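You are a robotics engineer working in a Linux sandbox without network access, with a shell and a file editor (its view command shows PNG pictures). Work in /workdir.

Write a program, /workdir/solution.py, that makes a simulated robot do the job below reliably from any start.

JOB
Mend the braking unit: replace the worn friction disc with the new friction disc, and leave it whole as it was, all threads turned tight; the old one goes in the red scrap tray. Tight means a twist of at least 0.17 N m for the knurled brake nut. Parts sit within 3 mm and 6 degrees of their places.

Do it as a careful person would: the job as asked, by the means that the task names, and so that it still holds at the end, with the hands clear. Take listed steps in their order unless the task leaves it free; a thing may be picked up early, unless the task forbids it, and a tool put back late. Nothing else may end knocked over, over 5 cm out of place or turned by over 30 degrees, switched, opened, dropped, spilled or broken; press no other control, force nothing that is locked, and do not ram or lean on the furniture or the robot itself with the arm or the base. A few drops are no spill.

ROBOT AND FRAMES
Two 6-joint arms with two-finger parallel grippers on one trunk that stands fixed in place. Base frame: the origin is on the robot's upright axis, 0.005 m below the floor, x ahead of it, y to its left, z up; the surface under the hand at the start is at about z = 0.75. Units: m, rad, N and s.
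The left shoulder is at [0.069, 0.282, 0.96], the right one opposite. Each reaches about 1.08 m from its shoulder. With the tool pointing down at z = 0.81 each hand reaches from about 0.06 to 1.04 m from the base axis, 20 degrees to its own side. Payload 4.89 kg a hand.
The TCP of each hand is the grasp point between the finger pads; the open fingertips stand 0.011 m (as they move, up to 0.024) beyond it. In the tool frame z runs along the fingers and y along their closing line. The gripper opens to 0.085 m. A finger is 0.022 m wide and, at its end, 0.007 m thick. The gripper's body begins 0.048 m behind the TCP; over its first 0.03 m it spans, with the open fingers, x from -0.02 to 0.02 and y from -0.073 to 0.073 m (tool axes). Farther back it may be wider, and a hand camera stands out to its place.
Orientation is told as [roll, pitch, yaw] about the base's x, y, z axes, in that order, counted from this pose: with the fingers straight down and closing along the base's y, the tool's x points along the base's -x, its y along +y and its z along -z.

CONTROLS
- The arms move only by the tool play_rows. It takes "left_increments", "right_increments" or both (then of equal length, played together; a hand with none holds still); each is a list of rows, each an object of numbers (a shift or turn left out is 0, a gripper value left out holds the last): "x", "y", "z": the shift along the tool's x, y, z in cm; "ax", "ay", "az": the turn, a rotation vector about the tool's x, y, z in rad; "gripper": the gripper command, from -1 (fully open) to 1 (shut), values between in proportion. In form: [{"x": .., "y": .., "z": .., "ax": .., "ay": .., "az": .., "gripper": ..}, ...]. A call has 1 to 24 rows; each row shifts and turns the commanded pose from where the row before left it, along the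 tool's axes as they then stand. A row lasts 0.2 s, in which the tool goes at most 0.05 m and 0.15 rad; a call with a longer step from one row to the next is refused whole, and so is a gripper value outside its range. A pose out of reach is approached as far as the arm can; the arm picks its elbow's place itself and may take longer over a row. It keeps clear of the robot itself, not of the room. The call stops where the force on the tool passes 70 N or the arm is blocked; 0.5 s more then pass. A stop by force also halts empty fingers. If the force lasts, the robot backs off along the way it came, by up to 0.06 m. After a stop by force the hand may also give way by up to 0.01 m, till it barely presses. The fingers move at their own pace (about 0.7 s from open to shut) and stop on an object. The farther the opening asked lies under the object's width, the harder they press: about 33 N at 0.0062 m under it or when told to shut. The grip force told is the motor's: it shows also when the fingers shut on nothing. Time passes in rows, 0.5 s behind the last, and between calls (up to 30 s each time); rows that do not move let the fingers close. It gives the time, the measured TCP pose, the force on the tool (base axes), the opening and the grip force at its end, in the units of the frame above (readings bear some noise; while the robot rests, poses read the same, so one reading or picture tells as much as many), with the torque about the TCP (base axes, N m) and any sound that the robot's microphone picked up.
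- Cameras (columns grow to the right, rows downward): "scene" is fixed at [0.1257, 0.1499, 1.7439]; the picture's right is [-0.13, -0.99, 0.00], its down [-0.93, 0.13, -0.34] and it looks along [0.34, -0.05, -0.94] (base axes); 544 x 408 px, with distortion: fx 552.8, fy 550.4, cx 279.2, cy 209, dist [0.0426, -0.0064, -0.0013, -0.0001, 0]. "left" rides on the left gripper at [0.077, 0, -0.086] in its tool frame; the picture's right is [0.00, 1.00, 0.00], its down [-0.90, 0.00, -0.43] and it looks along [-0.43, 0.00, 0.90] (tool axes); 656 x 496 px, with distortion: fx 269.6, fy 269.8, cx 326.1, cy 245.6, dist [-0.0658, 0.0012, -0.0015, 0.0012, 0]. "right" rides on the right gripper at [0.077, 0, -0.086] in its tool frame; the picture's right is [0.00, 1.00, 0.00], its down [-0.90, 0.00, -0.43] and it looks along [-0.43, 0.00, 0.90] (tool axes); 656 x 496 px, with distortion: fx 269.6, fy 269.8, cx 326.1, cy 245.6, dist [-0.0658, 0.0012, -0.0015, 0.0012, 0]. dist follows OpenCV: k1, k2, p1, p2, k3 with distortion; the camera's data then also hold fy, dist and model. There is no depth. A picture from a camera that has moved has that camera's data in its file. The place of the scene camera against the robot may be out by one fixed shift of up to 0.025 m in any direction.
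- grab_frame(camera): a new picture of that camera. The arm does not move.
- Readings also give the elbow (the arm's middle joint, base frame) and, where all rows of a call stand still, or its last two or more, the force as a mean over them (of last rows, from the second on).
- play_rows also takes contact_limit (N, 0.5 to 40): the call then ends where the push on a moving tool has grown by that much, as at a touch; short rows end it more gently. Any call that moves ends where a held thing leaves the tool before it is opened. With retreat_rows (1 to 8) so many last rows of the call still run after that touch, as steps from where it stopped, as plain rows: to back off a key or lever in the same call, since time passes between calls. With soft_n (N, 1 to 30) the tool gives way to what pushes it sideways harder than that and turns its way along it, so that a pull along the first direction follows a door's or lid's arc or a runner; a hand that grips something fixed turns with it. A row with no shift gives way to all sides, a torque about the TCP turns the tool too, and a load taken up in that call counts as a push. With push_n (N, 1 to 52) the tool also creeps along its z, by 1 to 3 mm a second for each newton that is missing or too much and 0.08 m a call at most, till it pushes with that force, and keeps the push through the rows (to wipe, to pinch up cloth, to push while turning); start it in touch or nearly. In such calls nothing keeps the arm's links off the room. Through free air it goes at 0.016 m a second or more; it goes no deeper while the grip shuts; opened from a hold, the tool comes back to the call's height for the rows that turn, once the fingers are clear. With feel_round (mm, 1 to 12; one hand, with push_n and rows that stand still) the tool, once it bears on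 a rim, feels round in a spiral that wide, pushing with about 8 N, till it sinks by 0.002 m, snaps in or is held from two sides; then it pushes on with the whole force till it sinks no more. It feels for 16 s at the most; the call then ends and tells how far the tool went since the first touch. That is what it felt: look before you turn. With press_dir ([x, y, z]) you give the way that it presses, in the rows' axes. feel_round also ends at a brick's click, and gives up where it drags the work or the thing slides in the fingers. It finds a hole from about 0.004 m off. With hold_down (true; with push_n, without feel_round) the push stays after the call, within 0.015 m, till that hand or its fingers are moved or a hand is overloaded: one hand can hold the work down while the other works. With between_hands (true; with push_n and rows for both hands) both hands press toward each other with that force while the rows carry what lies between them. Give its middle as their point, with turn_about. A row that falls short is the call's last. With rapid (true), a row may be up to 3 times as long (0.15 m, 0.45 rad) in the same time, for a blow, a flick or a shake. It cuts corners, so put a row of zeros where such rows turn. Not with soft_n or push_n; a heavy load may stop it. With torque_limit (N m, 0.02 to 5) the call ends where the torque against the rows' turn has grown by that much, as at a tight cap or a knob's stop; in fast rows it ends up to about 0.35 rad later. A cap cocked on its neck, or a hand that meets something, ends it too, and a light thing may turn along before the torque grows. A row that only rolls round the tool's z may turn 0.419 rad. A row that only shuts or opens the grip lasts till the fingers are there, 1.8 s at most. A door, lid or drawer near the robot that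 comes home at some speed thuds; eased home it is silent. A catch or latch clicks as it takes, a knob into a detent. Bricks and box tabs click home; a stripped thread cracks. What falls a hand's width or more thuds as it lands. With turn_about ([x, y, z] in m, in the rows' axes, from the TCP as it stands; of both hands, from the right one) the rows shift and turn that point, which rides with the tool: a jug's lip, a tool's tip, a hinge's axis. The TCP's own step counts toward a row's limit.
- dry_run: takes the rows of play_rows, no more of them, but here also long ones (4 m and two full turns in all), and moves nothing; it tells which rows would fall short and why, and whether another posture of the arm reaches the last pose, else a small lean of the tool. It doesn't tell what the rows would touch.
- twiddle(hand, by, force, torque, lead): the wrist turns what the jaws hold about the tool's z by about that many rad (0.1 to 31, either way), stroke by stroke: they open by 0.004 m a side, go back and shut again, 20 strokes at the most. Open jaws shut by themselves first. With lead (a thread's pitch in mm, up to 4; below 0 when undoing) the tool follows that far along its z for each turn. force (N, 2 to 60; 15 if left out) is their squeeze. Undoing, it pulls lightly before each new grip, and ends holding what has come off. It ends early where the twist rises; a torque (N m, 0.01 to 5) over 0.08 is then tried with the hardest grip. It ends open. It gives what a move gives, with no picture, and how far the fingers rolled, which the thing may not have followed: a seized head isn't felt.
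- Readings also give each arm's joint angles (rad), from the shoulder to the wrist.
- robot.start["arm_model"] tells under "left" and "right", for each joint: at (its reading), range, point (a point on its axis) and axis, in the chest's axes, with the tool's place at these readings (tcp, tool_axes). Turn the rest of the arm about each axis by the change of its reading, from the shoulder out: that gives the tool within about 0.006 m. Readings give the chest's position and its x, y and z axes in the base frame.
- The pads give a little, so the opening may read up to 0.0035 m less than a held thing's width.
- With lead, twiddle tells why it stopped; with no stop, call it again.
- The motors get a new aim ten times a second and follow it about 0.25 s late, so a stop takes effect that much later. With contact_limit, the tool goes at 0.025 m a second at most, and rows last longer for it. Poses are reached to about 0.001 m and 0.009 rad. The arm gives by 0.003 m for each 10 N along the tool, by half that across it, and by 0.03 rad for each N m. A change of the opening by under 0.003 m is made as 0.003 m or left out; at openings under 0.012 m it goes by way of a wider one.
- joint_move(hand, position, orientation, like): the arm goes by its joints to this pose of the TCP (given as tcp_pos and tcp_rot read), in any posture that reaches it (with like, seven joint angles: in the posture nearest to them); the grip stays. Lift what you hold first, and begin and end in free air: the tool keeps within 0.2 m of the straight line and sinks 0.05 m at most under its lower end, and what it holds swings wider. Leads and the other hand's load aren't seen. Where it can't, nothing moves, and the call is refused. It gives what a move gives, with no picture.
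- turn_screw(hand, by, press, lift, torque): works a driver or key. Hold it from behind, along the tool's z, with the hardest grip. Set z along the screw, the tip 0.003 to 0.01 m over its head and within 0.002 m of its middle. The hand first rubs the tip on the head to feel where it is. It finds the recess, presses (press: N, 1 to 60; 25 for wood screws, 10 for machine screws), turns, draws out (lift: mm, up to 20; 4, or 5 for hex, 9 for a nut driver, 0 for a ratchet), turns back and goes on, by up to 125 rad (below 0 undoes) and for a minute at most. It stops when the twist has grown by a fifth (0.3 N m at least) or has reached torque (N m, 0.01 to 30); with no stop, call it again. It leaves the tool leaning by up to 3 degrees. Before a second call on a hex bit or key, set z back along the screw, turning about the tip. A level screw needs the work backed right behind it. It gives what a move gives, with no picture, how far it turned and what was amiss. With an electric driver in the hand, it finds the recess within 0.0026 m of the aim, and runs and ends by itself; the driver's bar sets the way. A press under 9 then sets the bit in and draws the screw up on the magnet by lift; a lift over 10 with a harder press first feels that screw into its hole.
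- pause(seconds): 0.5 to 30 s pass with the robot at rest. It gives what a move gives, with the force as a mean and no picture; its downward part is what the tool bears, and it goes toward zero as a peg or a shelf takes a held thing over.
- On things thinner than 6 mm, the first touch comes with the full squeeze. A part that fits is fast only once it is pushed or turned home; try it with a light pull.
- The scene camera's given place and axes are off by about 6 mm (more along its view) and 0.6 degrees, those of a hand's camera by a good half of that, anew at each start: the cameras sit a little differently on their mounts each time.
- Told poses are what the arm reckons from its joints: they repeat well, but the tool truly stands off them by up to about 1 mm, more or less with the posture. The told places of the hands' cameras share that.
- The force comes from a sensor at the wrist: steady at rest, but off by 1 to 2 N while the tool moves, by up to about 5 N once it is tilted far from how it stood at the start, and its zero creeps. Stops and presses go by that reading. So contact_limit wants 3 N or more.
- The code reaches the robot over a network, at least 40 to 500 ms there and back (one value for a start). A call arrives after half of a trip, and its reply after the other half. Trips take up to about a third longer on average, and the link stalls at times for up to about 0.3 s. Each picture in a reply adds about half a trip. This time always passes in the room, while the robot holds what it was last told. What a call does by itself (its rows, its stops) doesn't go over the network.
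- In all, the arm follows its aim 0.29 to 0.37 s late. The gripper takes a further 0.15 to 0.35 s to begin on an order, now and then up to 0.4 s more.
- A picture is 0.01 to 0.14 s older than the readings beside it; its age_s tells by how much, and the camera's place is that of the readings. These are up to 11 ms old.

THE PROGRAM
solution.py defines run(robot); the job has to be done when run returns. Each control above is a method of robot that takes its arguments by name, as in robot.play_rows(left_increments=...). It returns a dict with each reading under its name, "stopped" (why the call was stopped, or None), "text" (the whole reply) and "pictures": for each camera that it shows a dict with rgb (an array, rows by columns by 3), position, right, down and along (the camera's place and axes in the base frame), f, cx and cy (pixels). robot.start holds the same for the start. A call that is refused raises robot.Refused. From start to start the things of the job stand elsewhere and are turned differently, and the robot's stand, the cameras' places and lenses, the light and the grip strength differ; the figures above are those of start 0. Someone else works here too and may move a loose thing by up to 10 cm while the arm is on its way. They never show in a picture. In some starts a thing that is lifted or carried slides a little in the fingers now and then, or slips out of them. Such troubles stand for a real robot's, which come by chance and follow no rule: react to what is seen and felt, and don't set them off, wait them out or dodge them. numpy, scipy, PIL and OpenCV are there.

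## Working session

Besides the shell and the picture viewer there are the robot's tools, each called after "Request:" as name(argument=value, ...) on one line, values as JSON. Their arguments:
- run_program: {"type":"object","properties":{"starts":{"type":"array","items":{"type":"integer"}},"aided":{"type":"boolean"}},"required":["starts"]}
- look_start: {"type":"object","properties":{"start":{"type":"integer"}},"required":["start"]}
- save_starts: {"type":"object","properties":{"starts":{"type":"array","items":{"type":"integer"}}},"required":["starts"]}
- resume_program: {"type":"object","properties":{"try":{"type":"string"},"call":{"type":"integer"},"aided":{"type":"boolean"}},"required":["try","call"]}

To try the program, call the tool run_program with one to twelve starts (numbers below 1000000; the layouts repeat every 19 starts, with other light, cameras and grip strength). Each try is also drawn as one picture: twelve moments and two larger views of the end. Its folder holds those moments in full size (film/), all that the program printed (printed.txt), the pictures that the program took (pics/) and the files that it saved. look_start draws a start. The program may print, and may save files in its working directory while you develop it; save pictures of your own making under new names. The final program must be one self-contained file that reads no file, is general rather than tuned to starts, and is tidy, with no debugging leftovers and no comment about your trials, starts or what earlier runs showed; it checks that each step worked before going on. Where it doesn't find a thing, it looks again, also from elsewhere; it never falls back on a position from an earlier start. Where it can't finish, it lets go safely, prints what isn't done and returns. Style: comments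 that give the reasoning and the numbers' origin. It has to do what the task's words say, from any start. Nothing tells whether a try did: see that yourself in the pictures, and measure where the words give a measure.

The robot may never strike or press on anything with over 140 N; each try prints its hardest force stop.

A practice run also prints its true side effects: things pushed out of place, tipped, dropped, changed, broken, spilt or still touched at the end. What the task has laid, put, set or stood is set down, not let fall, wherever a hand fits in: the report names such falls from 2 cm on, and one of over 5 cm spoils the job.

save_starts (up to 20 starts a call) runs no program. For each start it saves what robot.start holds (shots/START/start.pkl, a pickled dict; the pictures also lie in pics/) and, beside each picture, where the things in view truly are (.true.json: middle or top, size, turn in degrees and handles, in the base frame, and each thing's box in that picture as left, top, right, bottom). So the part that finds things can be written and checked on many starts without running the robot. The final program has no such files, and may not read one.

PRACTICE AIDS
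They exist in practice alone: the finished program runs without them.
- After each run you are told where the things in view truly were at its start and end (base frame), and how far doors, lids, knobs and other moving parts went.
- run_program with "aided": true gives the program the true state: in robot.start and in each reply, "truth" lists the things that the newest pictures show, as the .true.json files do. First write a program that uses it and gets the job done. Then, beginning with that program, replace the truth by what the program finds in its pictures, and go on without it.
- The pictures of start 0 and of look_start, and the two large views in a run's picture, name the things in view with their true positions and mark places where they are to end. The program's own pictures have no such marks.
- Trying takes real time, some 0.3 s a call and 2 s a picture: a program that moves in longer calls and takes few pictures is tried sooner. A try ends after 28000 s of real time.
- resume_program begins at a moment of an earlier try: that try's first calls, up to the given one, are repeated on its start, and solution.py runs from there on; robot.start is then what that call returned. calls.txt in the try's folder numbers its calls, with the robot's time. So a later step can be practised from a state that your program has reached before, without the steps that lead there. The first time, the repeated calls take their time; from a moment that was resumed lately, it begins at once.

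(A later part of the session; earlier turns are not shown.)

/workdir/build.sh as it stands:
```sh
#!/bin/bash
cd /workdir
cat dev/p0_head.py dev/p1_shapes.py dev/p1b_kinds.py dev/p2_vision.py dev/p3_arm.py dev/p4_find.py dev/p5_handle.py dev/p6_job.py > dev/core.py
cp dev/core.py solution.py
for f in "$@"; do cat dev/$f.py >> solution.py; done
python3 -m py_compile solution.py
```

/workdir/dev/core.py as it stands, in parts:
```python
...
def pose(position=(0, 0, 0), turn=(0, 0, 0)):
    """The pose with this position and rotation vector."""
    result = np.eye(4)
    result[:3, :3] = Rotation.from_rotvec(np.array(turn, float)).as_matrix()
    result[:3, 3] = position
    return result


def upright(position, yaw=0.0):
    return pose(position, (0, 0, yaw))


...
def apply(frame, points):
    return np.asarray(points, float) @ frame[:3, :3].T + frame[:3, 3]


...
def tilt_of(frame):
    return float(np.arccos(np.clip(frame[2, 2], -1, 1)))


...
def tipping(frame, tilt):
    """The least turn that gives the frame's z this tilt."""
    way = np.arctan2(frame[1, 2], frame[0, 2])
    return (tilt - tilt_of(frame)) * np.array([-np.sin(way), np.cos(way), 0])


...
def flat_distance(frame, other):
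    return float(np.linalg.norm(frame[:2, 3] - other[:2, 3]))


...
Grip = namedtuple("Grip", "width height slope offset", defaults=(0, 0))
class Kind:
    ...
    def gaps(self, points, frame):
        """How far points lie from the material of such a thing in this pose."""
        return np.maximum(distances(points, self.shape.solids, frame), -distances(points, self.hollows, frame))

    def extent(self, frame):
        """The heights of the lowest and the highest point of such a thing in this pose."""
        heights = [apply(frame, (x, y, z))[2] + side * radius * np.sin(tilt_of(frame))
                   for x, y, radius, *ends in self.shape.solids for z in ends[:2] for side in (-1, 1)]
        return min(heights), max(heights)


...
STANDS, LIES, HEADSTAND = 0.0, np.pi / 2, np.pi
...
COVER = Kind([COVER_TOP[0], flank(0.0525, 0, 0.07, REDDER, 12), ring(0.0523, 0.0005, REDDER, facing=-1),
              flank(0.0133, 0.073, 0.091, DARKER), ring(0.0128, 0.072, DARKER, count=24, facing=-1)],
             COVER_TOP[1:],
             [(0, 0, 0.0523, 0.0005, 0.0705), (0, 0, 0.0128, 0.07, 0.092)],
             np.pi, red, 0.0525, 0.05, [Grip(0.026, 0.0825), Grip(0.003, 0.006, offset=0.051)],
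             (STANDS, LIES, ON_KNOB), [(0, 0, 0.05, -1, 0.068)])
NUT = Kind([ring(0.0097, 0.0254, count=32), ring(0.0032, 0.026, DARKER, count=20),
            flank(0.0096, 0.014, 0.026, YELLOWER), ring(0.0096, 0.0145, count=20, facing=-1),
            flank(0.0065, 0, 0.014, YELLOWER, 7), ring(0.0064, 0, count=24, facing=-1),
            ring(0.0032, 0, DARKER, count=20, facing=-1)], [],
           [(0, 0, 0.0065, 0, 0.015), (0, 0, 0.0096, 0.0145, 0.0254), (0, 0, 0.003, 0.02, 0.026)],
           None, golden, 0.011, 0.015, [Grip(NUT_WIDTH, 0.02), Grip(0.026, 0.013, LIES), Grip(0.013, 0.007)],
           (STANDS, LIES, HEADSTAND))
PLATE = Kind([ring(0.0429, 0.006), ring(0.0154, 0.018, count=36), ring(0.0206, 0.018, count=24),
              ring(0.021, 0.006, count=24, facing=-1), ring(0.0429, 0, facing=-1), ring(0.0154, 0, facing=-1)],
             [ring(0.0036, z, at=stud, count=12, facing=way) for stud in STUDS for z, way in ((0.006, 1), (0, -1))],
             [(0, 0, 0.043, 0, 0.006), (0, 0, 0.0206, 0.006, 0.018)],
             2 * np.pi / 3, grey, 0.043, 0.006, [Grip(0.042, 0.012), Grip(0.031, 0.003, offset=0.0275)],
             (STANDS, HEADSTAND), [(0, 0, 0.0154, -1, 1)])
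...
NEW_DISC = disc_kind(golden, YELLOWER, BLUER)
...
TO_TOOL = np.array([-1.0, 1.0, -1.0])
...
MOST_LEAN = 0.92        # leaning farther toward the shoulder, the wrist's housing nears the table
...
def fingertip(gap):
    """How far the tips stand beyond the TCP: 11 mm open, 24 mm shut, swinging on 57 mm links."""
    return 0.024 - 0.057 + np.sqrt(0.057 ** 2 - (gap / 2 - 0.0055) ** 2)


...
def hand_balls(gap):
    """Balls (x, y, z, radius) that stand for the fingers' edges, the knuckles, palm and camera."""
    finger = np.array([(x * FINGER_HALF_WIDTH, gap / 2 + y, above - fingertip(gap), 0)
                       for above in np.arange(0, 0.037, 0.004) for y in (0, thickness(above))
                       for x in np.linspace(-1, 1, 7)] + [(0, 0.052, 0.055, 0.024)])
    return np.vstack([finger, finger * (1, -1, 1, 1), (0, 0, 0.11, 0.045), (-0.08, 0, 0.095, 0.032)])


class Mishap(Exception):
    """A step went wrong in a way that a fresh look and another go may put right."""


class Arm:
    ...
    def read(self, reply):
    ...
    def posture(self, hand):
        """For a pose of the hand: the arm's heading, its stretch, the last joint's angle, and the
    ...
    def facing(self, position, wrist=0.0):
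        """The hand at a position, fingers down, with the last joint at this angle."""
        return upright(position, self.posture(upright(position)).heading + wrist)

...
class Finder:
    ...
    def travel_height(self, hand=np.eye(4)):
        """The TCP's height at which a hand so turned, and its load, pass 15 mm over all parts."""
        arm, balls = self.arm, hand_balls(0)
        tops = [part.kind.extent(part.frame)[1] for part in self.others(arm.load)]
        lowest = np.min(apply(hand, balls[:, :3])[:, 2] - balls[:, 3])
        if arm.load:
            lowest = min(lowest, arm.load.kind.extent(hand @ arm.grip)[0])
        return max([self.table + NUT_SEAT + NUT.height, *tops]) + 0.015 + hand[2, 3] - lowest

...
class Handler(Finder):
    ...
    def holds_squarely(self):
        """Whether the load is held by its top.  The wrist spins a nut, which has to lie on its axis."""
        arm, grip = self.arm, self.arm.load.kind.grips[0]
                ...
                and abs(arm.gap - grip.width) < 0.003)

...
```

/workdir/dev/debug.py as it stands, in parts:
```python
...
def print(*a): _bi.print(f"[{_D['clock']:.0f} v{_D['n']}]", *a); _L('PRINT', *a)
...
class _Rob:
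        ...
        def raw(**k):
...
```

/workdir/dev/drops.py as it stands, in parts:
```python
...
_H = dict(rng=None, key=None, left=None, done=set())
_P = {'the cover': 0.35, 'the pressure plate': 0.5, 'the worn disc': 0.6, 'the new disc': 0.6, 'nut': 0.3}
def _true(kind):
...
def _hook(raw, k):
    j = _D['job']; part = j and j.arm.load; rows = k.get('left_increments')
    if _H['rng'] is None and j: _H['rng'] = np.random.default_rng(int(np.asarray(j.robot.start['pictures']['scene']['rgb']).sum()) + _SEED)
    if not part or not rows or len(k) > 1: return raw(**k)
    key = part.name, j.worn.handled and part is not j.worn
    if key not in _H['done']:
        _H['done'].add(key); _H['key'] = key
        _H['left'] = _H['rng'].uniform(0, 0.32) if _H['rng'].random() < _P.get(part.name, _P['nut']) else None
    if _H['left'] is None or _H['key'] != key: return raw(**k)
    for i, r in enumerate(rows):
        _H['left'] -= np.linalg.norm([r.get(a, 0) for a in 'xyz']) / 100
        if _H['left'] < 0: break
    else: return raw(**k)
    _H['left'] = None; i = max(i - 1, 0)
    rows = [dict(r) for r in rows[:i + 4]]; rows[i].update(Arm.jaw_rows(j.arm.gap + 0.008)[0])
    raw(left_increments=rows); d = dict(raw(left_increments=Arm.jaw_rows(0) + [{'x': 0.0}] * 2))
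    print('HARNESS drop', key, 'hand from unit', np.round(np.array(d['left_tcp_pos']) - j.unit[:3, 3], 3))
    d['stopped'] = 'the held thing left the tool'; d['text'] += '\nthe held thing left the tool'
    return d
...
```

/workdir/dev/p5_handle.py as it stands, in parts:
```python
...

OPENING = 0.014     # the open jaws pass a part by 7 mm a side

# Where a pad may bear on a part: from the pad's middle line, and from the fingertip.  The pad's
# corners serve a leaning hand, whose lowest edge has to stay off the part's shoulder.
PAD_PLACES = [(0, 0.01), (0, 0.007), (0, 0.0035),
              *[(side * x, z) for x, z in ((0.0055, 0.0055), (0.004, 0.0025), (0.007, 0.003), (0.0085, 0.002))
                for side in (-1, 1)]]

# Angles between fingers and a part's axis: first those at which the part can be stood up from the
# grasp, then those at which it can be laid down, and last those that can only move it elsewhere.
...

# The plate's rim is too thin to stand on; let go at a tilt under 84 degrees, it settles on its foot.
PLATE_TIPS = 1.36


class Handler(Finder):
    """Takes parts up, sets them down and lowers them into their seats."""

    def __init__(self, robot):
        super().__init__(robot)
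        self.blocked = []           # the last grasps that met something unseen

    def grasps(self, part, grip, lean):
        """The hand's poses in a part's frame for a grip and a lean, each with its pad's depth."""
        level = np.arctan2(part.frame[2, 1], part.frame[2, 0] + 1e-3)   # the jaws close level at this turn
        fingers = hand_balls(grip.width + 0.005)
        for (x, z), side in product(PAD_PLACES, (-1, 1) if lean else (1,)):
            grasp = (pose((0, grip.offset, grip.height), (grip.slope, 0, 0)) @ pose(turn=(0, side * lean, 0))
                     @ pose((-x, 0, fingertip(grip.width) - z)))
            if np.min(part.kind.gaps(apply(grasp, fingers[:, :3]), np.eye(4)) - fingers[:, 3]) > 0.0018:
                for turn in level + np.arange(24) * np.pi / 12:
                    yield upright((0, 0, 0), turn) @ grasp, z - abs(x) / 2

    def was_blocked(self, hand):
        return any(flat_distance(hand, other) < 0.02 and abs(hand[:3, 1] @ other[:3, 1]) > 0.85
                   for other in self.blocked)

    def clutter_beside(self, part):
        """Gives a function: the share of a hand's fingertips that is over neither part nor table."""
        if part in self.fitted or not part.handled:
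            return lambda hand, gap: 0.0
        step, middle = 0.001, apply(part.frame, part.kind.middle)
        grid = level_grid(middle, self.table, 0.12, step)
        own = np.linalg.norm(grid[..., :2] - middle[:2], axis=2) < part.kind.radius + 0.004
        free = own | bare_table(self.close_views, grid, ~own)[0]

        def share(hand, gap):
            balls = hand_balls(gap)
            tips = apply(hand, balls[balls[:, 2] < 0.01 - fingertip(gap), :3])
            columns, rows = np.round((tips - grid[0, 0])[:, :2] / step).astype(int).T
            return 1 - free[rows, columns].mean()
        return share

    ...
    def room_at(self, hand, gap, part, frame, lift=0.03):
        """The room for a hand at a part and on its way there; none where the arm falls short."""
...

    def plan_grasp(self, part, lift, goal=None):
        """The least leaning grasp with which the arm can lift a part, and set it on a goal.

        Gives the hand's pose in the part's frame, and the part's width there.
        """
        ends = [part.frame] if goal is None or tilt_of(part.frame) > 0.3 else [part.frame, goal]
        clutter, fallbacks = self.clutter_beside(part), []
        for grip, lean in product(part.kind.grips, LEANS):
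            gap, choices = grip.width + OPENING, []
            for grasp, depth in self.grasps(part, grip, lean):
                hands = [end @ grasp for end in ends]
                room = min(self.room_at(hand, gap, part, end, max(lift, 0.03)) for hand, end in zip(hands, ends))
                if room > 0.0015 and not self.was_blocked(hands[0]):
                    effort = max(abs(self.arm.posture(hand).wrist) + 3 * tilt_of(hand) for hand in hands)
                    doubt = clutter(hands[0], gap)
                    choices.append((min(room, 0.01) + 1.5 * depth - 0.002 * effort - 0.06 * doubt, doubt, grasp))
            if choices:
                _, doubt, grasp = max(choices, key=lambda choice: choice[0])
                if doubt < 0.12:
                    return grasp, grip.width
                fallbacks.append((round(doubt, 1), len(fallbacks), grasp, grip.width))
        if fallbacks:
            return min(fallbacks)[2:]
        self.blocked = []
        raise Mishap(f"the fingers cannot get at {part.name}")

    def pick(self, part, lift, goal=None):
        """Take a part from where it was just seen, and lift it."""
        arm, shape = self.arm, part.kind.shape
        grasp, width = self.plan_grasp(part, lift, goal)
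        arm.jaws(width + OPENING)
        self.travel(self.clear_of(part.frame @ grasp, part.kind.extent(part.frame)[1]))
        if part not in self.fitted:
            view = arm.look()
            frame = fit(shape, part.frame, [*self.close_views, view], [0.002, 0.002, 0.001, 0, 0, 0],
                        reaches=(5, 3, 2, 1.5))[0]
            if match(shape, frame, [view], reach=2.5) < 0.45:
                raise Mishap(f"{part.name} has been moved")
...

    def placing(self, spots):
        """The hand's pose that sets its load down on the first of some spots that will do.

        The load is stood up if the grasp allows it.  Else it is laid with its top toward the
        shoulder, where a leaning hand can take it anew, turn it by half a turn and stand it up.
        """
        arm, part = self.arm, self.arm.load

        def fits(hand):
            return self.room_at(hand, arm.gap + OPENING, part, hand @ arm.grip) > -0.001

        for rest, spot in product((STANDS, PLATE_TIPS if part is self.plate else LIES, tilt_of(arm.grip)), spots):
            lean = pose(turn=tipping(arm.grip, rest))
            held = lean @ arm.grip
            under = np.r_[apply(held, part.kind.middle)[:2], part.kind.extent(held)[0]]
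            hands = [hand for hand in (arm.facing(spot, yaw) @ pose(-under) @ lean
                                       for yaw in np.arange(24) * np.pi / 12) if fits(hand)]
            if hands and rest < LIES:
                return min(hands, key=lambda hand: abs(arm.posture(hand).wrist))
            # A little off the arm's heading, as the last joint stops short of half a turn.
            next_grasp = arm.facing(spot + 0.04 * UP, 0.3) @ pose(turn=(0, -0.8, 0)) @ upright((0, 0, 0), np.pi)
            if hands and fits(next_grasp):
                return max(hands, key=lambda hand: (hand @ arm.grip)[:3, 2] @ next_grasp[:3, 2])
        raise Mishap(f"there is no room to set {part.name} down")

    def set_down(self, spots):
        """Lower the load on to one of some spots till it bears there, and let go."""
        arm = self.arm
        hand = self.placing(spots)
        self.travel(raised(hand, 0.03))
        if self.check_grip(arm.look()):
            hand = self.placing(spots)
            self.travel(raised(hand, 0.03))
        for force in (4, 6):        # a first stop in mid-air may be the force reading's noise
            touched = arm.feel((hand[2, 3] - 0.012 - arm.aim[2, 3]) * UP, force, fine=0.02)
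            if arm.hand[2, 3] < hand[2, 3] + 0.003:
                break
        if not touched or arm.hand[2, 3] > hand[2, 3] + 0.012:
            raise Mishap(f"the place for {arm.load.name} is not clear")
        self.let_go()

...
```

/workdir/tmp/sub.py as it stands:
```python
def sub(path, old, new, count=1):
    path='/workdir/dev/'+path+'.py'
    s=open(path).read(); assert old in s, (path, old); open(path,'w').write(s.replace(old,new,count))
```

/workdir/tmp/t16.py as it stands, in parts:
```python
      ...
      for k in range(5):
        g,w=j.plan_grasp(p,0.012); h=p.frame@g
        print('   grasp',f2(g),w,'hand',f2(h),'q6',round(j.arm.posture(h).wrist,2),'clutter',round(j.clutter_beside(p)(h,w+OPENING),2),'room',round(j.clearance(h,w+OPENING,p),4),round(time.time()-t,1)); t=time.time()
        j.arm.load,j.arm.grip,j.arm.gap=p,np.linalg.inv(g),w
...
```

```bash
cd /workdir && cat > tmp/e.py <<'EOF'
exec(open('/workdir/tmp/sub.py').read())
s=open('/workdir/dev/p5_handle.py').read()
a=s.index('# Angles between fingers'); b=s.index('    def was_blocked')
s=s[:a]+'''# The plate's rim is too thin to stand on; let go at a tilt under 84 degrees, it settles on its foot.
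PLATE_TIPS = 1.38


def leans(rest):
    """Angles between fingers and a part's axis at which it can be set down so tilted, the easiest first."""
    angles = sorted(np.linspace(0, np.pi, 49), key=lambda angle: abs(angle - rest))
    return [angle for angle in angles if abs(angle - rest) < MOST_LEAN]


def resting(kind, grip, rest):
    """The least leaning pose of the hand that rests its load on the origin, so tilted."""
    lean = pose(turn=tipping(grip, rest))
    return pose(-np.r_[apply(lean @ grip, kind.middle)[:2], kind.extent(lean @ grip)[0]]) @ lean


def grasps(kind, frame, grip, lean, rest):
    """The hand's poses in a part's frame for a grip and a lean, each with its pad's depth.

    The fingers keep off the part's other faces and, when it is set down so tilted, off the table.
    """
    level = np.arctan2(frame[2, 1], frame[2, 0] + 1e-3)     # the jaws close level at this turn
    fingers = hand_balls(grip.width + 0.005)
    for (x, z), side in product(PAD_PLACES, (-1, 1) if lean else (1,)):
        grasp = (pose((0, grip.offset, grip.height), (grip.slope, 0, 0)) @ pose(turn=(0, side * lean, 0))
                 @ pose((-x, 0, fingertip(grip.width) - z)))
        at_rest = resting(kind, np.linalg.inv(grasp), tilt_of(grasp) if rest is None else rest)
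        if (np.min(kind.gaps(apply(grasp, fingers[:, :3]), np.eye(4)) - fingers[:, 3]) > 0.0018
                and tilt_of(at_rest) < MOST_LEAN and lowest_point(at_rest, grip.width) > 0.001):
            for turn in level + np.arange(24) * np.pi / 12:
                yield upright((0, 0, 0), turn) @ grasp, z - abs(x) / 2


class Handler(Finder):
    """Takes parts up, sets them down and lowers them into their seats.

    A fallen part is righted a quarter turn at a time: a hand that leans by 45 degrees takes it,
    spins it by half a turn, and sets it down.
    """

    def __init__(self, robot):
        super().__init__(robot)
        self.blocked = []           # the last grasps that met something unseen

    def rests(self, part):
        """The tilts at which to set a part down, the best first; None is just as it is held."""
        return STANDS, PLATE_TIPS if part is self.plate else LIES, None

'''+s[b:]
a=s.index('    def plan_grasp'); b=s.index('    def pick(self')
s=s[:a]+'''    def grasp_choices(self, part, frames, lift, rests):
        """Lists of grasps that work with a part in all these poses, the least leaning first."""
        for rest, grip in product(rests, part.kind.grips):
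            for lean in leans(tilt_of(frames[0]) if rest is None else rest):
                choices = []
                for grasp, depth in grasps(part.kind, frames[0], grip, lean, rest):
                    hands = [frame @ grasp for frame in frames]
                    room = min(self.room_at(hand, grip.width + OPENING, part, frame, lift)
                               for hand, frame in zip(hands, frames))
                    if room > 0.0015 and not self.was_blocked(hands[0]):
                        effort = max(abs(self.arm.posture(hand).wrist) + 3 * tilt_of(hand) for hand in hands)
                        choices.append(Choice(grasp, grip.width, min(room, 0.01) + 1.5 * depth - 0.002 * effort))
                if choices:
                    yield choices

    def plan_grasp(self, part, lift, goal=None):
        """The best grasp with which the arm can lift a part, and set it on a goal."""
        frames = [part.frame] if goal is None or tilt_of(part.frame) > 0.3 else [part.frame, goal]
        clutter, bests = self.clutter_beside(part), []
        for choices in self.grasp_choices(part, frames, max(lift, 0.03), self.rests(part)):
            bests.append(max(choices, key=lambda choice: choice.merit - 0.06 * clutter(choice)))
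            if clutter(bests[-1]) < 0.15:
                break
        if not bests:
            self.blocked = []
            raise Mishap(f"the fingers cannot get at {part.name}")
        return min(bests, key=lambda choice: round(clutter(choice), 1))

'''+s[b:]
a=s.index('    def placing'); b=s.index('    def set_down')
s=s[:a]+'''    def placing(self, spots):
        """The hand's pose that sets its load down on the first of some spots that will do.

        The load is stood up if the grasp allows it.  Else it is laid with its top toward the
        shoulder, as far as that goes, and where the next grasp can take it further.
        """
        arm, part = self.arm, self.arm.load
        rests = self.rests(part)
        for (rest, next_rests), spot in product(((STANDS, ()), (rests[1], rests[:1]), (rests[1], rests[1:2]),
                                                 (None, rests[:2]), (None, ())), spots):
            at_rest = resting(part.kind, arm.grip, tilt_of(arm.grip) if rest is None else rest)
            hands = [hand for hand in (arm.facing(spot, yaw) @ at_rest for yaw in np.arange(24) * np.pi / 12)
                     if self.room_at(hand, arm.gap + OPENING, part, hand @ arm.grip) > -0.001]
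            if hands and rest in (STANDS, PLATE_TIPS):
                return min(hands, key=lambda hand: abs(arm.posture(hand).wrist))
            if hands:
                # A little off the arm's heading, as the last joint stops short of half a turn.
                hand = min(hands, key=lambda hand: (hand @ arm.grip)[:3, 2] @ arm.facing(spot, 0.26)[:3, 0])
                if not next_rests or any(self.grasp_choices(part, [hand @ arm.grip], 0.03, next_rests)):
                    return hand
        raise Mishap(f"there is no room to set {part.name} down")

'''+s[b:]
open('/workdir/dev/p5_handle.py','w').write(s)
sub('p5_handle','''        """Gives a function: the share of a hand's fingertips that is over neither part nor table."""
        if part in self.fitted or not part.handled:
            return lambda hand, gap: 0.0
''','''        """Gives a function of a grasp: the share of the fingertips that is over neither part nor table."""
        if part in self.fitted or not part.handled:
            return lambda choice: 0.0
''')
sub('p5_handle','''        def share(hand, gap):
            balls = hand_balls(gap)
            tips = apply(hand, balls[balls[:, 2] < 0.01 - fingertip(gap), :3])
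''','''        def share(choice):
            balls = hand_balls(choice.width + OPENING)
            tips = apply(part.frame @ choice.grasp, balls[balls[:, 2] < balls[0, 2] + 0.01, :3])
''')
sub('p5_handle','''# The plate's rim is too''','''Choice = namedtuple("Choice", "grasp width merit")     # the grasp is the hand's pose in the part's frame

# The plate's rim is too''')
sub('p5_handle','grasp, width = self.plan_grasp','grasp, width, _ = self.plan_grasp')
sub('p3_arm','''class Mishap(Exception):''','''def lowest_point(hand, gap):
    balls = hand_balls(gap)
    return np.min(apply(hand, balls[:, :3])[:, 2] - balls[:, 3])


class Mishap(Exception):''')
sub('p4_find','''        arm, balls = self.arm, hand_balls(0)
''','''        arm, lowest = self.arm, lowest_point(hand, 0)
''')
sub('p4_find','''        lowest = np.min(apply(hand, balls[:, :3])[:, 2] - balls[:, 3])
''','')
EOF
python3 tmp/e.py && ./build.sh debug drops; sed -i 's/g,w=j.plan_grasp(p,0.012)/c=j.plan_grasp(p,0.012); g,w,_=c/; s/clutter_beside(p)(h,w+OPENING)/clutter_beside(p)(c)/' tmp/t16.py; sed -i 's/g,w=j.plan/g,w,_=j.plan/' tmp/t7.py; python3 tmp/t16.py
```

```text
015_start38 the cover [0.5713 0.198  0.8311] y-124.6 t153.2
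   grasp [ 0.0476 -0.0207 -0.0155] y-103.0 t135.0 0.003 hand [0.5934 0.231  0.8679] y-58.9 t50.9 q6 -0.93 clutter 0.0 room 0.0401 0.7
   place 44 [0.594  0.4186 0.8048] y-177.0 t45.0 part [0.6067 0.4703 0.7954] y-74.0 t90.0 9.4
   grasp [-0.004  -0.0175  0.088 ] y77.0 t90.0 0.026 hand [0.6946 0.4749 0.8134] y3.0 t0.1 q6 -0.25 clutter 0.0 room 0.0482 0.3
   place 44 [0.4484 0.2934 0.8134] y-162.4 t0.0 part [0.5323 0.32   0.7954] y120.5 t90.0 0.4
   grasp [-0.0029 -0.0129  0.0975] y-102.9 t41.2 0.026 hand [0.4393 0.2906 0.8086] y17.6 t48.8 q6 0.37 clutter 0.0 room 0.0346 0.1
   place 44 [0.4721 0.3009 0.8401] y-162.4 t41.2 part [0.4847 0.3049 0.7426] y-59.5 t0.0 0.1
   grasp [0.    0.    0.096] y60.0 t0.0 0.026 hand [0.4847 0.3049 0.8386] y0.5 t0.0 q6 -0.04 clutter 0.0 room 0.0701 0.6
015_start44 the cover [ 0.4859 -0.1936  0.8387] y-33.1 t154.0
   grasp [ 0.0445 -0.0267 -0.0155] y-110.5 t135.0 0.003 hand [ 0.5198 -0.1668  0.8713] y-61.0 t31.2 q6 -0.33 clutter 0.0 room 0.0788 0.6
   place 24 [ 0.6384 -0.0237  0.8125] y140.7 t45.0 part [0.6827 0.0059 0.8031] y-108.8 t90.0 5.2
   grasp [-0.0063 -0.0169  0.088 ] y69.6 t90.0 0.026 hand [ 0.7507 -0.0499  0.8211] y-39.3 t0.1 q6 -0.25 clutter 0.0 room 0.0482 0.3
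   place 24 [ 0.6838 -0.0196  0.8211] y170.7 t0.0 part [ 0.7707 -0.0339  0.8031] y101.1 t90.0 0.3
   grasp [-0.0042 -0.0114  0.0984] y-110.4 t37.5 0.026 hand [ 0.6736 -0.0179  0.8152] y-9.3 t52.5 q6 0.23 clutter 0.0 room 0.0268 0.1
   place 24 [ 0.7142 -0.0159  0.8486] y125.7 t37.5 part [ 0.7213 -0.0258  0.7503] y-123.9 t0.0 0.1
   grasp [0.    0.    0.096] y105.0 t0.0 0.026 hand [ 0.7213 -0.0258  0.8463] y-18.9 t0.0 q6 0.09 clutter 0.0 room 0.0687 0.6
015_start47 the cover [0.7519 0.3161 0.8335] y103.4 t154.2
   grasp [ 0.0291 -0.0429 -0.0155] y-156.3 t135.0 0.003 hand [0.7937 0.3454 0.8516] y-52.9 t19.2 q6 -0.89 clutter 0.01 room 0.0796 0.7
   place 13 [ 0.7312 -0.0527  0.8075] y-45.4 t45.0 part [ 0.7057 -0.0995  0.7981] y110.9 t90.0 3.2
   grasp [0.0141 0.0112 0.088 ] y-141.4 t90.0 0.026 hand [ 0.7642 -0.1655  0.8155] y-45.4 t15.0 q6 -0.18 clutter 0.0 room 0.0413 0.3
   place 13 [ 0.7042 -0.1251  0.8161] y164.6 t0.0 part [ 0.789  -0.1485  0.7981] y-54.1 t90.0 0.3
   grasp [0.0095 0.0076 0.0984] y38.6 t37.5 0.026 hand [ 0.6942 -0.1223  0.8102] y-15.4 t52.5 q6 0.22 clutter 0.0 room 0.0268 0.1
   place 13 [ 0.7348 -0.1246  0.8436] y119.6 t37.5 part [ 0.7408 -0.1352  0.7453] y81.0 t0.0 0.1
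   grasp [0.    0.    0.096] y-105.0 t0.0 0.026 hand [ 0.7408 -0.1352  0.8413] y-24.0 t0.0 q6 0.11 clutter 0.0 room 0.0734 0.7
015_start40 nut 3 [0.7953 0.2154 0.776 ] y-1.8 t180.0
   grasp [ 0.      0.     -0.0003] y0.0 t180.0 0.02 hand [0.7953 0.2154 0.7763] y-76.9 t0.0 q6 -1.25 clutter 0.0 room 0.0046 2.4
   place 58 [0.7196 0.3169 0.7752] y-162.3 t0.0 part [0.7196 0.3169 0.7749] y-82.9 t180.0 88.0
   grasp [ 0.     -0.     -0.0003] y0.0 t180.0 0.02 hand [0.7196 0.3169 0.7752] y2.7 t0.0 q6 -0.0 clutter 0.0 room 0.0035 2.4
   place 58 [0.7196 0.3169 0.7752] y-162.3 t0.0 part [0.7196 0.3169 0.7749] y0.0 t180.0 87.2
   grasp [-0.      0.     -0.0003] y0.0 t180.0 0.02 hand [0.7196 0.3169 0.7752] y2.7 t0.0 q6 0.0 clutter 0.0 room 0.0035 2.1
   place 58 [0.7196 0.3169 0.7752] y-162.3 t0.0 part [0.7196 0.3169 0.7749] y180.0 t180.0 82.9
   grasp [ 0.     -0.     -0.0003] y0.0 t180.0 0.02 hand [0.7196 0.3169 0.7752] y2.7 t0.0 q6 -0.0 clutter 0.0 room 0.0035 2.1
   place 58 [0.7196 0.3169 0.7752] y-162.3 t0.0 part [0.7196 0.3169 0.7749] y90.0 t180.0 81.2
   grasp [-0.      0.     -0.0003] y0.0 t180.0 0.02 hand [0.7196 0.3169 0.7752] y2.7 t0.0 q6 0.0 clutter 0.0 room 0.0035 2.2
   place 58 [0.7196 0.3169 0.7752] y-162.3 t0.0 part [0.7196 0.3169 0.7749] y-90.0 t180.0 80.9
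[('[ 0.3628 -0.133   0.7676] y-116.6 t180.0', [0.95, 0.96, 0.94])] 27.605611562728882
015_start43 the pressure plate [ 0.3628 -0.133   0.7676] y-116.6 t180.0
   grasp [ 0.0028  0.0292 -0.0173] y15.0 t131.2 0.031 hand [ 0.3739 -0.1058  0.785 ] y-42.7 t48.8 q6 0.06 clutter 0.0 room 0.0057 0.6
   place 32 [0.7358 0.3615 0.7988] y173.2 t52.2 part [0.7578 0.3866 0.792 ] y158.2 t79.1 0.2
015_start48 nut 3 [0.4397 0.4563 0.7626] y28.8 t90.0
   grasp [-0.0116  0.0142  0.0145] y-50.9 t90.0 0.02 hand [0.4531 0.4509 0.7809] y-22.0 t0.0 q6 -0.81 clutter 0.0 room 0.0075 0.6
   place 64 [0.581  0.0474 0.7785] y171.5 t0.0 part [0.5953 0.0452 0.7602] y-137.7 t90.0 1.9
   grasp [-0.0118  0.0145  0.0311] y-50.9 t48.7 0.02 hand [0.5646 0.0498 0.7788] y171.5 t41.3 q6 -2.87 clutter 0.0 room 0.0038 0.6
   place 64 [0.5211 0.5967 0.7816] y52.3 t48.7 part [0.5325 0.6114 0.7506] y103.2 t0.0 0.2
   grasp [0.     0.     0.0338] y-60.0 t0.0 0.02 hand [0.5325 0.6114 0.7844] y43.2 t0.0 q6 0.1 clutter 0.0 room 0.011 0.6
015_start38 nut 1 [ 0.4084 -0.0192  0.7434] y-37.7 t0.1
   grasp [0.     0.     0.0338] y-26.6 t0.0 0.02 hand [ 0.4084 -0.0192  0.7772] y-64.3 t0.1 q6 -0.46 clutter 0.0 room 0.0113 0.7
015_start41 the worn disc [ 0.6496 -0.0913  0.7388] y-145.6 t0.0
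   grasp [0.     0.     0.0344] y30.0 t0.0 0.028 hand [ 0.6496 -0.0913  0.7731] y-115.6 t0.0 q6 -1.48 clutter 0.0 room 0.0133 0.5
015_start50 the new disc [0.8477 0.3682 0.7699] y180.0 t180.0
   grasp [-0.0099 -0.0099  0.0007] y45.0 t127.5 0.058 hand [0.8341 0.3717 0.7692] y165.5 t52.5 q6 2.83 clutter 0.06 room 0.0019 0.7
   place 26 [0.7017 0.0365 0.7914] y-50.8 t37.5 part [0.7013 0.037  0.7774] y-95.8 t90.0 4.6
   grasp [-0.0151 -0.0151  0.023 ] y45.0 t90.0 0.028 hand [0.7158 0.0191 0.7987] y-50.8 t0.0 q6 -0.51 clutter 0.0 room 0.0285 0.2
   place 26 [0.6914 0.0323 0.7987] y174.2 t0.0 part [0.7143 0.03   0.7774] y129.1 t90.0 0.3
   grasp [-0.0044 -0.0044  0.0366] y45.1 t37.5 0.028 hand [0.6779 0.0337 0.7836] y174.2 t52.5 q6 -2.91 clutter 0.0 room 0.0132 0.1
   place 26 [0.7005 0.033  0.7845] y-20.8 t37.5 part [0.7063 0.0308 0.7479] y-65.9 t0.0 0.1
   grasp [0.     0.     0.0344] y45.0 t0.0 0.028 hand [0.7063 0.0308 0.7822] y-20.9 t0.0 q6 -0.0 clutter 0.0 room 0.012 0.4
015_start50 nut 1 [ 0.818  -0.0447  0.7602] y-23.3 t90.0
   grasp [ 0.0076 -0.015   0.02  ] y-63.3 t90.0 0.02 hand [ 0.8168 -0.0248  0.777 ] y-86.6 t0.1 q6 -1.13 clutter 0.0 room 0.0058 0.6
   place 19 [0.697  0.0392 0.7748] y-5.4 t0.0 part [0.7169 0.0374 0.758 ] y57.9 t90.0 0.4
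   grasp [ 0.007  -0.0139  0.0312] y116.8 t37.5 0.02 hand [0.6858 0.0403 0.7735] y174.7 t52.5 q6 -2.91 clutter 0.0 room 0.0025 0.2
   place 19 [0.6874 0.0442 0.7796] y-20.4 t37.5 part [0.702  0.0388 0.7484] y-137.1 t0.0 0.1
   grasp [0.     0.     0.0338] y120.0 t0.0 0.02 hand [0.702  0.0388 0.7822] y-17.1 t0.0 q6 0.06 clutter 0.0 room 0.011 0.6
```

```bash
cd /workdir && cat > tmp/e.py <<'EOF'
exec(open('/workdir/tmp/sub.py').read())
s=open('/workdir/dev/p5_handle.py').read()
a=s.index('def grasps(kind'); b=s.index('class Handler')
s=s[:a]+'''@cache
def grasps(kind, grip, lean, rest):
    """The hand's poses in a part's frame for a grip and a lean, each with its pad's depth.

    The fingers keep off the part's other faces and, when it is set down so tilted, off the table.
    """
    fingers, found = hand_balls(grip.width + 0.005), []
    for (x, z), side in product(PAD_PLACES, (-1, 1) if lean else (1,)):
        grasp = (pose((0, grip.offset, grip.height), (grip.slope, 0, 0)) @ pose(turn=(0, side * lean, 0))
                 @ pose((-x, 0, fingertip(grip.width) - z)))
        at_rest = resting(kind, np.linalg.inv(grasp), tilt_of(grasp) if rest is None else rest)
        if (np.min(kind.gaps(apply(grasp, fingers[:, :3]), np.eye(4)) - fingers[:, 3]) > 0.0018
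                and tilt_of(at_rest) < MOST_LEAN and lowest_point(at_rest, grip.width) > 0.001):
            found.append((grasp, z - abs(x) / 2))
    return found


'''+s[b:]
open('/workdir/dev/p5_handle.py','w').write(s)
sub('p5_handle','''        for rest, grip in product(rests, part.kind.grips):
''','''        level = np.arctan2(frames[0][2, 1], frames[0][2, 0] + 1e-3)     # the jaws close level at this turn
        turns = [upright((0, 0, 0), level + turn) for turn in TURNS]
        for rest, grip in product(rests, part.kind.grips):
''')
sub('p5_handle','''                for grasp, depth in grasps(part.kind, frames[0], grip, lean, rest):
                    hands = [frame @ grasp for frame in frames]
''','''                for (grasp, depth), turn in product(grasps(part.kind, grip, lean, rest), turns):
                    hands = [frame @ turn @ grasp for frame in frames]
''')
sub('p5_handle','''                        choices.append(Choice(grasp, grip.width, min(room, 0.01) + 1.5 * depth - 0.002 * effort))
''','''                        merit = min(room, 0.01) + 1.5 * depth - 0.002 * effort
                        choices.append(Choice(turn @ grasp, grip.width, merit))
''')
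sub('p5_handle','for yaw in np.arange(24) * np.pi / 12)','for yaw in TURNS)')
sub('p5_handle','''7 mm a side

''','''7 mm a side
TURNS = np.radians(np.arange(0, 360, 15))

''')
sub('p5_handle','PLATE_TIPS = 1.38','PLATE_TIPS = 1.4')
sub('p1b_kinds','Grip(0.013, 0.007)','Grip(0.013, 0.004)')
EOF
python3 tmp/e.py && ./build.sh debug drops; python3 tmp/t16.py | grep -A9 start40; cat > tmp/t17.py <<'EOF'
exec(open('/workdir/tmp/off.py').read())
for nm,k,rest in (('plate',PLATE,PLATE_TIPS),('cover',COVER,LIES),('nut',NUT,LIES),('nut',NUT,STANDS),('disc',NEW_DISC,LIES)):
  for g in k.grips: print(nm,g,[(round(np.degrees(l)),len(grasps(k,g,l,rest)),round(max([d for _,d in grasps(k,g,l,rest)])*1e3,1)) for l in leans(rest) if grasps(k,g,l,rest)])
EOF
python3 tmp/t17.py
```

```text
015_start40 nut 3 [0.7953 0.2154 0.776 ] y-1.8 t180.0
   grasp [ 0.      0.     -0.0003] y0.0 t180.0 0.02 hand [0.7953 0.2154 0.7763] y-76.9 t0.0 q6 -1.25 clutter 0.0 room 0.0046 2.1
   place 58 [0.7196 0.3169 0.7752] y-162.3 t0.0 part [0.7196 0.3169 0.7749] y-82.9 t180.0 0.8
   grasp [-0.      0.0216 -0.0055] y90.0 t135.0 0.013 hand [0.6981 0.3159 0.7804] y2.7 t45.0 q6 -0.0 clutter 0.0 room 0.0072 0.4
   place 58 [0.6996 0.3212 0.78  ] y167.7 t45.0 part [0.705  0.3201 0.7585] y77.7 t90.0 3.6
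   grasp [0.     0.0168 0.02  ] y-90.1 t90.0 0.02 hand [0.7245 0.3158 0.7753] y-12.3 t0.1 q6 -0.26 clutter 0.0 room 0.0036 0.2
   place 58 [0.7149 0.3153 0.7753] y-162.3 t0.0 part [0.7339 0.3214 0.7585] y-72.2 t90.0 0.4
   grasp [0.     0.0155 0.0312] y-90.1 t37.5 0.02 hand [0.7042 0.3119 0.774 ] y-162.3 t52.5 q6 -2.9 clutter 0.0 room 0.0025 0.1
   place 58 [0.7041 0.3161 0.7801] y2.7 t37.5 part [0.7196 0.3169 0.7489] y92.8 t0.0 0.2
   grasp [0.     0.     0.0338] y-90.0 t0.0 0.02 hand [0.7196 0.3169 0.7827] y2.8 t0.0 q6 0.0 clutter 0.0 room 0.011 0.6
plate Grip(width=0.042, height=0.012, slope=0, offset=0) [(79, 2, -2.3), (82, 2, -2.3), (75, 2, -2.3), (86, 4, -0.5), (71, 2, -2.3), (90, 4, -0.5), (68, 2, -2.3), (64, 2, -2.3), (60, 2, -2.3), (56, 2, -2.3), (52, 2, -2.3), (49, 2, -2.3), (45, 2, -2.3), (41, 2, -2.3), (37, 2, -2.3), (34, 4, -0.5), (30, 4, -0.5)]
plate Grip(width=0.031, height=0.003, slope=0, offset=0.0275) [(131, 2, -2.3)]
cover Grip(width=0.026, height=0.0825, slope=0, offset=0) [(90, 8, 2.8), (94, 8, 2.8), (86, 8, 2.8), (97, 6, 2.8), (82, 8, 2.8), (101, 2, -2.3), (79, 8, 2.8), (75, 8, 2.8), (71, 8, 2.8), (68, 8, 2.8), (64, 8, 2.8), (60, 8, 2.8), (56, 8, 2.8), (52, 8, 2.8), (49, 8, 2.8), (45, 10, 3.5), (41, 10, 3.5), (37, 10, 3.5)]
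cover Grip(width=0.003, height=0.006, slope=0, offset=0.051) [(135, 2, -2.3), (139, 2, -2.3)]
nut Grip(width=0.02, height=0.02, slope=0, offset=0) [(90, 20, 7.0), (94, 20, 7.0), (86, 20, 7.0), (97, 20, 7.0), (82, 20, 7.0), (101, 16, 3.5), (79, 16, 3.5), (105, 16, 3.5), (75, 16, 3.5), (109, 14, 3.5), (71, 14, 3.5), (112, 12, 3.5), (68, 12, 3.5), (116, 10, 3.5), (64, 10, 3.5), (120, 10, 3.5), (60, 10, 3.5), (124, 8, 2.8), (56, 8, 2.8), (127, 8, 2.8), (52, 8, 2.8), (131, 8, 2.8), (49, 8, 2.8), (45, 8, 2.8), (135, 8, 2.8), (139, 4, 2.8), (41, 4, 2.8), (142, 4, 2.8), (37, 4, 2.8)]
nut Grip(width=0.026, height=0.013, slope=1.5707963267948966, offset=0) [(90, 20, 7.0), (94, 20, 7.0), (86, 20, 7.0), (97, 20, 7.0), (82, 20, 7.0), (101, 20, 7.0), (79, 20, 7.0), (105, 20, 7.0), (75, 20, 7.0), (109, 20, 7.0), (71, 20, 7.0), (112, 20, 7.0), (68, 20, 7.0), (116, 20, 7.0), (64, 20, 7.0), (120, 20, 7.0), (60, 20, 7.0), (124, 20, 7.0), (56, 20, 7.0), (127, 20, 7.0), (52, 20, 7.0), (131, 20, 7.0), (49, 20, 7.0), (45, 20, 7.0), (135, 20, 7.0), (139, 20, 7.0), (41, 20, 7.0), (142, 20, 7.0), (37, 20, 7.0)]
nut Grip(width=0.013, height=0.004, slope=0, offset=0) [(90, 8, 2.8), (94, 8, 2.8), (86, 8, 2.8), (97, 8, 2.8), (82, 8, 2.8), (101, 6, 0.5), (79, 8, 2.8), (105, 6, 0.5), (75, 8, 2.8), (109, 4, 0.5), (71, 8, 2.8), (112, 2, 0.5), (68, 6, 2.8), (64, 6, 2.8), (60, 4, -0.5), (56, 4, -0.5), (52, 4, -0.5), (49, 2, -2.3), (45, 2, -2.3), (135, 2, -2.3), (139, 3, 0.5), (142, 3, 0.5)]
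nut Grip(width=0.02, height=0.02, slope=0, offset=0) [(0, 11, 10.0), (4, 22, 10.0), (7, 22, 10.0), (11, 22, 10.0), (15, 22, 10.0), (19, 22, 10.0), (22, 22, 10.0), (26, 22, 10.0), (30, 22, 10.0), (34, 22, 10.0), (37, 22, 10.0), (41, 22, 10.0), (45, 22, 10.0), (49, 18, 10.0), (52, 12, 10.0)]
nut Grip(width=0.026, height=0.013, slope=1.5707963267948966, offset=0) []
nut Grip(width=0.013, height=0.004, slope=0, offset=0) []
disc Grip(width=0.028, height=0.0145, slope=0, offset=0) [(90, 2, -2.3), (86, 2, -2.3), (82, 2, -2.3), (79, 2, -2.3), (75, 2, -2.3), (71, 2, -2.3), (68, 2, -2.3), (64, 2, -2.3), (60, 2, -2.3), (56, 2, -2.3), (52, 2, -2.3), (49, 2, -2.3), (45, 2, -2.3), (41, 2, -2.3), (37, 1, -2.3)]
disc Grip(width=0.058, height=0.0045, slope=0, offset=0) [(90, 22, 10.0), (94, 22, 10.0), (86, 22, 10.0), (97, 22, 10.0), (82, 22, 10.0), (101, 22, 10.0), (79, 22, 10.0), (105, 22, 10.0), (75, 22, 10.0), (109, 22, 10.0), (71, 22, 10.0), (112, 22, 10.0), (68, 22, 10.0), (116, 22, 10.0), (64, 22, 10.0), (120, 22, 10.0), (60, 22, 10.0), (124, 22, 10.0), (56, 22, 10.0), (127, 22, 10.0), (52, 22, 10.0), (131, 22, 10.0), (49, 22, 10.0), (45, 22, 10.0), (135, 22, 10.0), (139, 22, 10.0), (41, 22, 10.0), (142, 15, 10.0), (37, 15, 10.0)]
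```

```bash
cd /workdir && cat > tmp/e.py <<'EOF'
exec(open('/workdir/tmp/sub.py').read())
sub('p5_handle','''    fingers, found = hand_balls(grip.width + 0.005), []
''','''    if grip.slope and not np.isclose(lean, LIES):   # end to end, a lean is the same as a turn
        return []
    # A flat pad meets a hollow wall with its edges first, so that is tried with the jaws wider.
    fingers, found = hand_balls(grip.width + (0.01 if grip.offset else 0.005)), []
''')
sub('p1b_kinds','Grip(0.003, 0.006, offset=0.051)','Grip(0.003, 0.005, offset=0.051)')
sub('drops','''    key = part.name, j.worn.handled and part is not j.worn
''','''    key = part.name, j.worn.handled and part is not j.worn
    _H.setdefault('n', {})
    if _H['n'].get(key, 0) < _NEAR.get(key, 0) and tilt_of(j.arm.grip) < 0.3 and j.holds_squarely():
        h = j.arm.hand.copy(); want = _H['rng'].uniform(*_RANGE[part.name]); d0 = flat_distance(h, j.unit)
        for i, r in enumerate(rows):
            h = h @ pose(np.array([r.get(a, 0) for a in 'xyz']) / 100 * TO_TOOL, np.array([r.get(a, 0) for a in ('ax', 'ay', 'az')]) * TO_TOOL)
            if (flat_distance(h, j.unit) - want) * (d0 - want) < 0:
                _H['n'][key] = _H['n'].get(key, 0) + 1
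                return _drop(raw, j, key, rows, i)
    if key in _NEAR: return raw(**k)
''')
sub('drops','''    _H['left'] = None; i = max(i - 1, 0)
''','''    _H['left'] = None
    return _drop(raw, j, key, rows, i)
def _drop(raw, j, key, rows, i):
    i = max(i - 1, 0)
''')
sub('drops',"_P = {'the cover': 0.35, 'the pressure plate': 0.5, 'the worn disc': 0.6, 'the new disc': 0.6, 'nut': 0.3}",
"""_P = {'the cover': 0.0, 'the pressure plate': 0.5, 'the worn disc': 0.6, 'the new disc': 0.6, 'nut': 0.25}
_NEAR = {('the cover', True): 2, ('the pressure plate', True): 1, ('the pressure plate', False): 1, ('the worn disc', False): 1, ('the new disc', True): 1}
_RANGE = {'the cover': (0.02, 0.11), 'the pressure plate': (0.02, 0.1), 'the worn disc': (0.01, 0.09), 'the new disc': (0.01, 0.09)}""")
EOF
python3 tmp/e.py && ./build.sh debug drops; python3 tmp/t17.py | grep 'offset=0\.0'
```

```text
plate Grip(width=0.031, height=0.003, slope=0, offset=0.0275) [(120, 2, -2.3), (124, 2, -2.3), (127, 4, -0.5), (131, 4, -0.5)]
cover Grip(width=0.003, height=0.005, slope=0, offset=0.051) [(116, 2, -2.3), (120, 4, -0.5), (124, 6, 2.8), (127, 8, 2.8), (131, 8, 2.8), (135, 8, 2.8), (139, 8, 2.8), (142, 12, 10.0)]
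```

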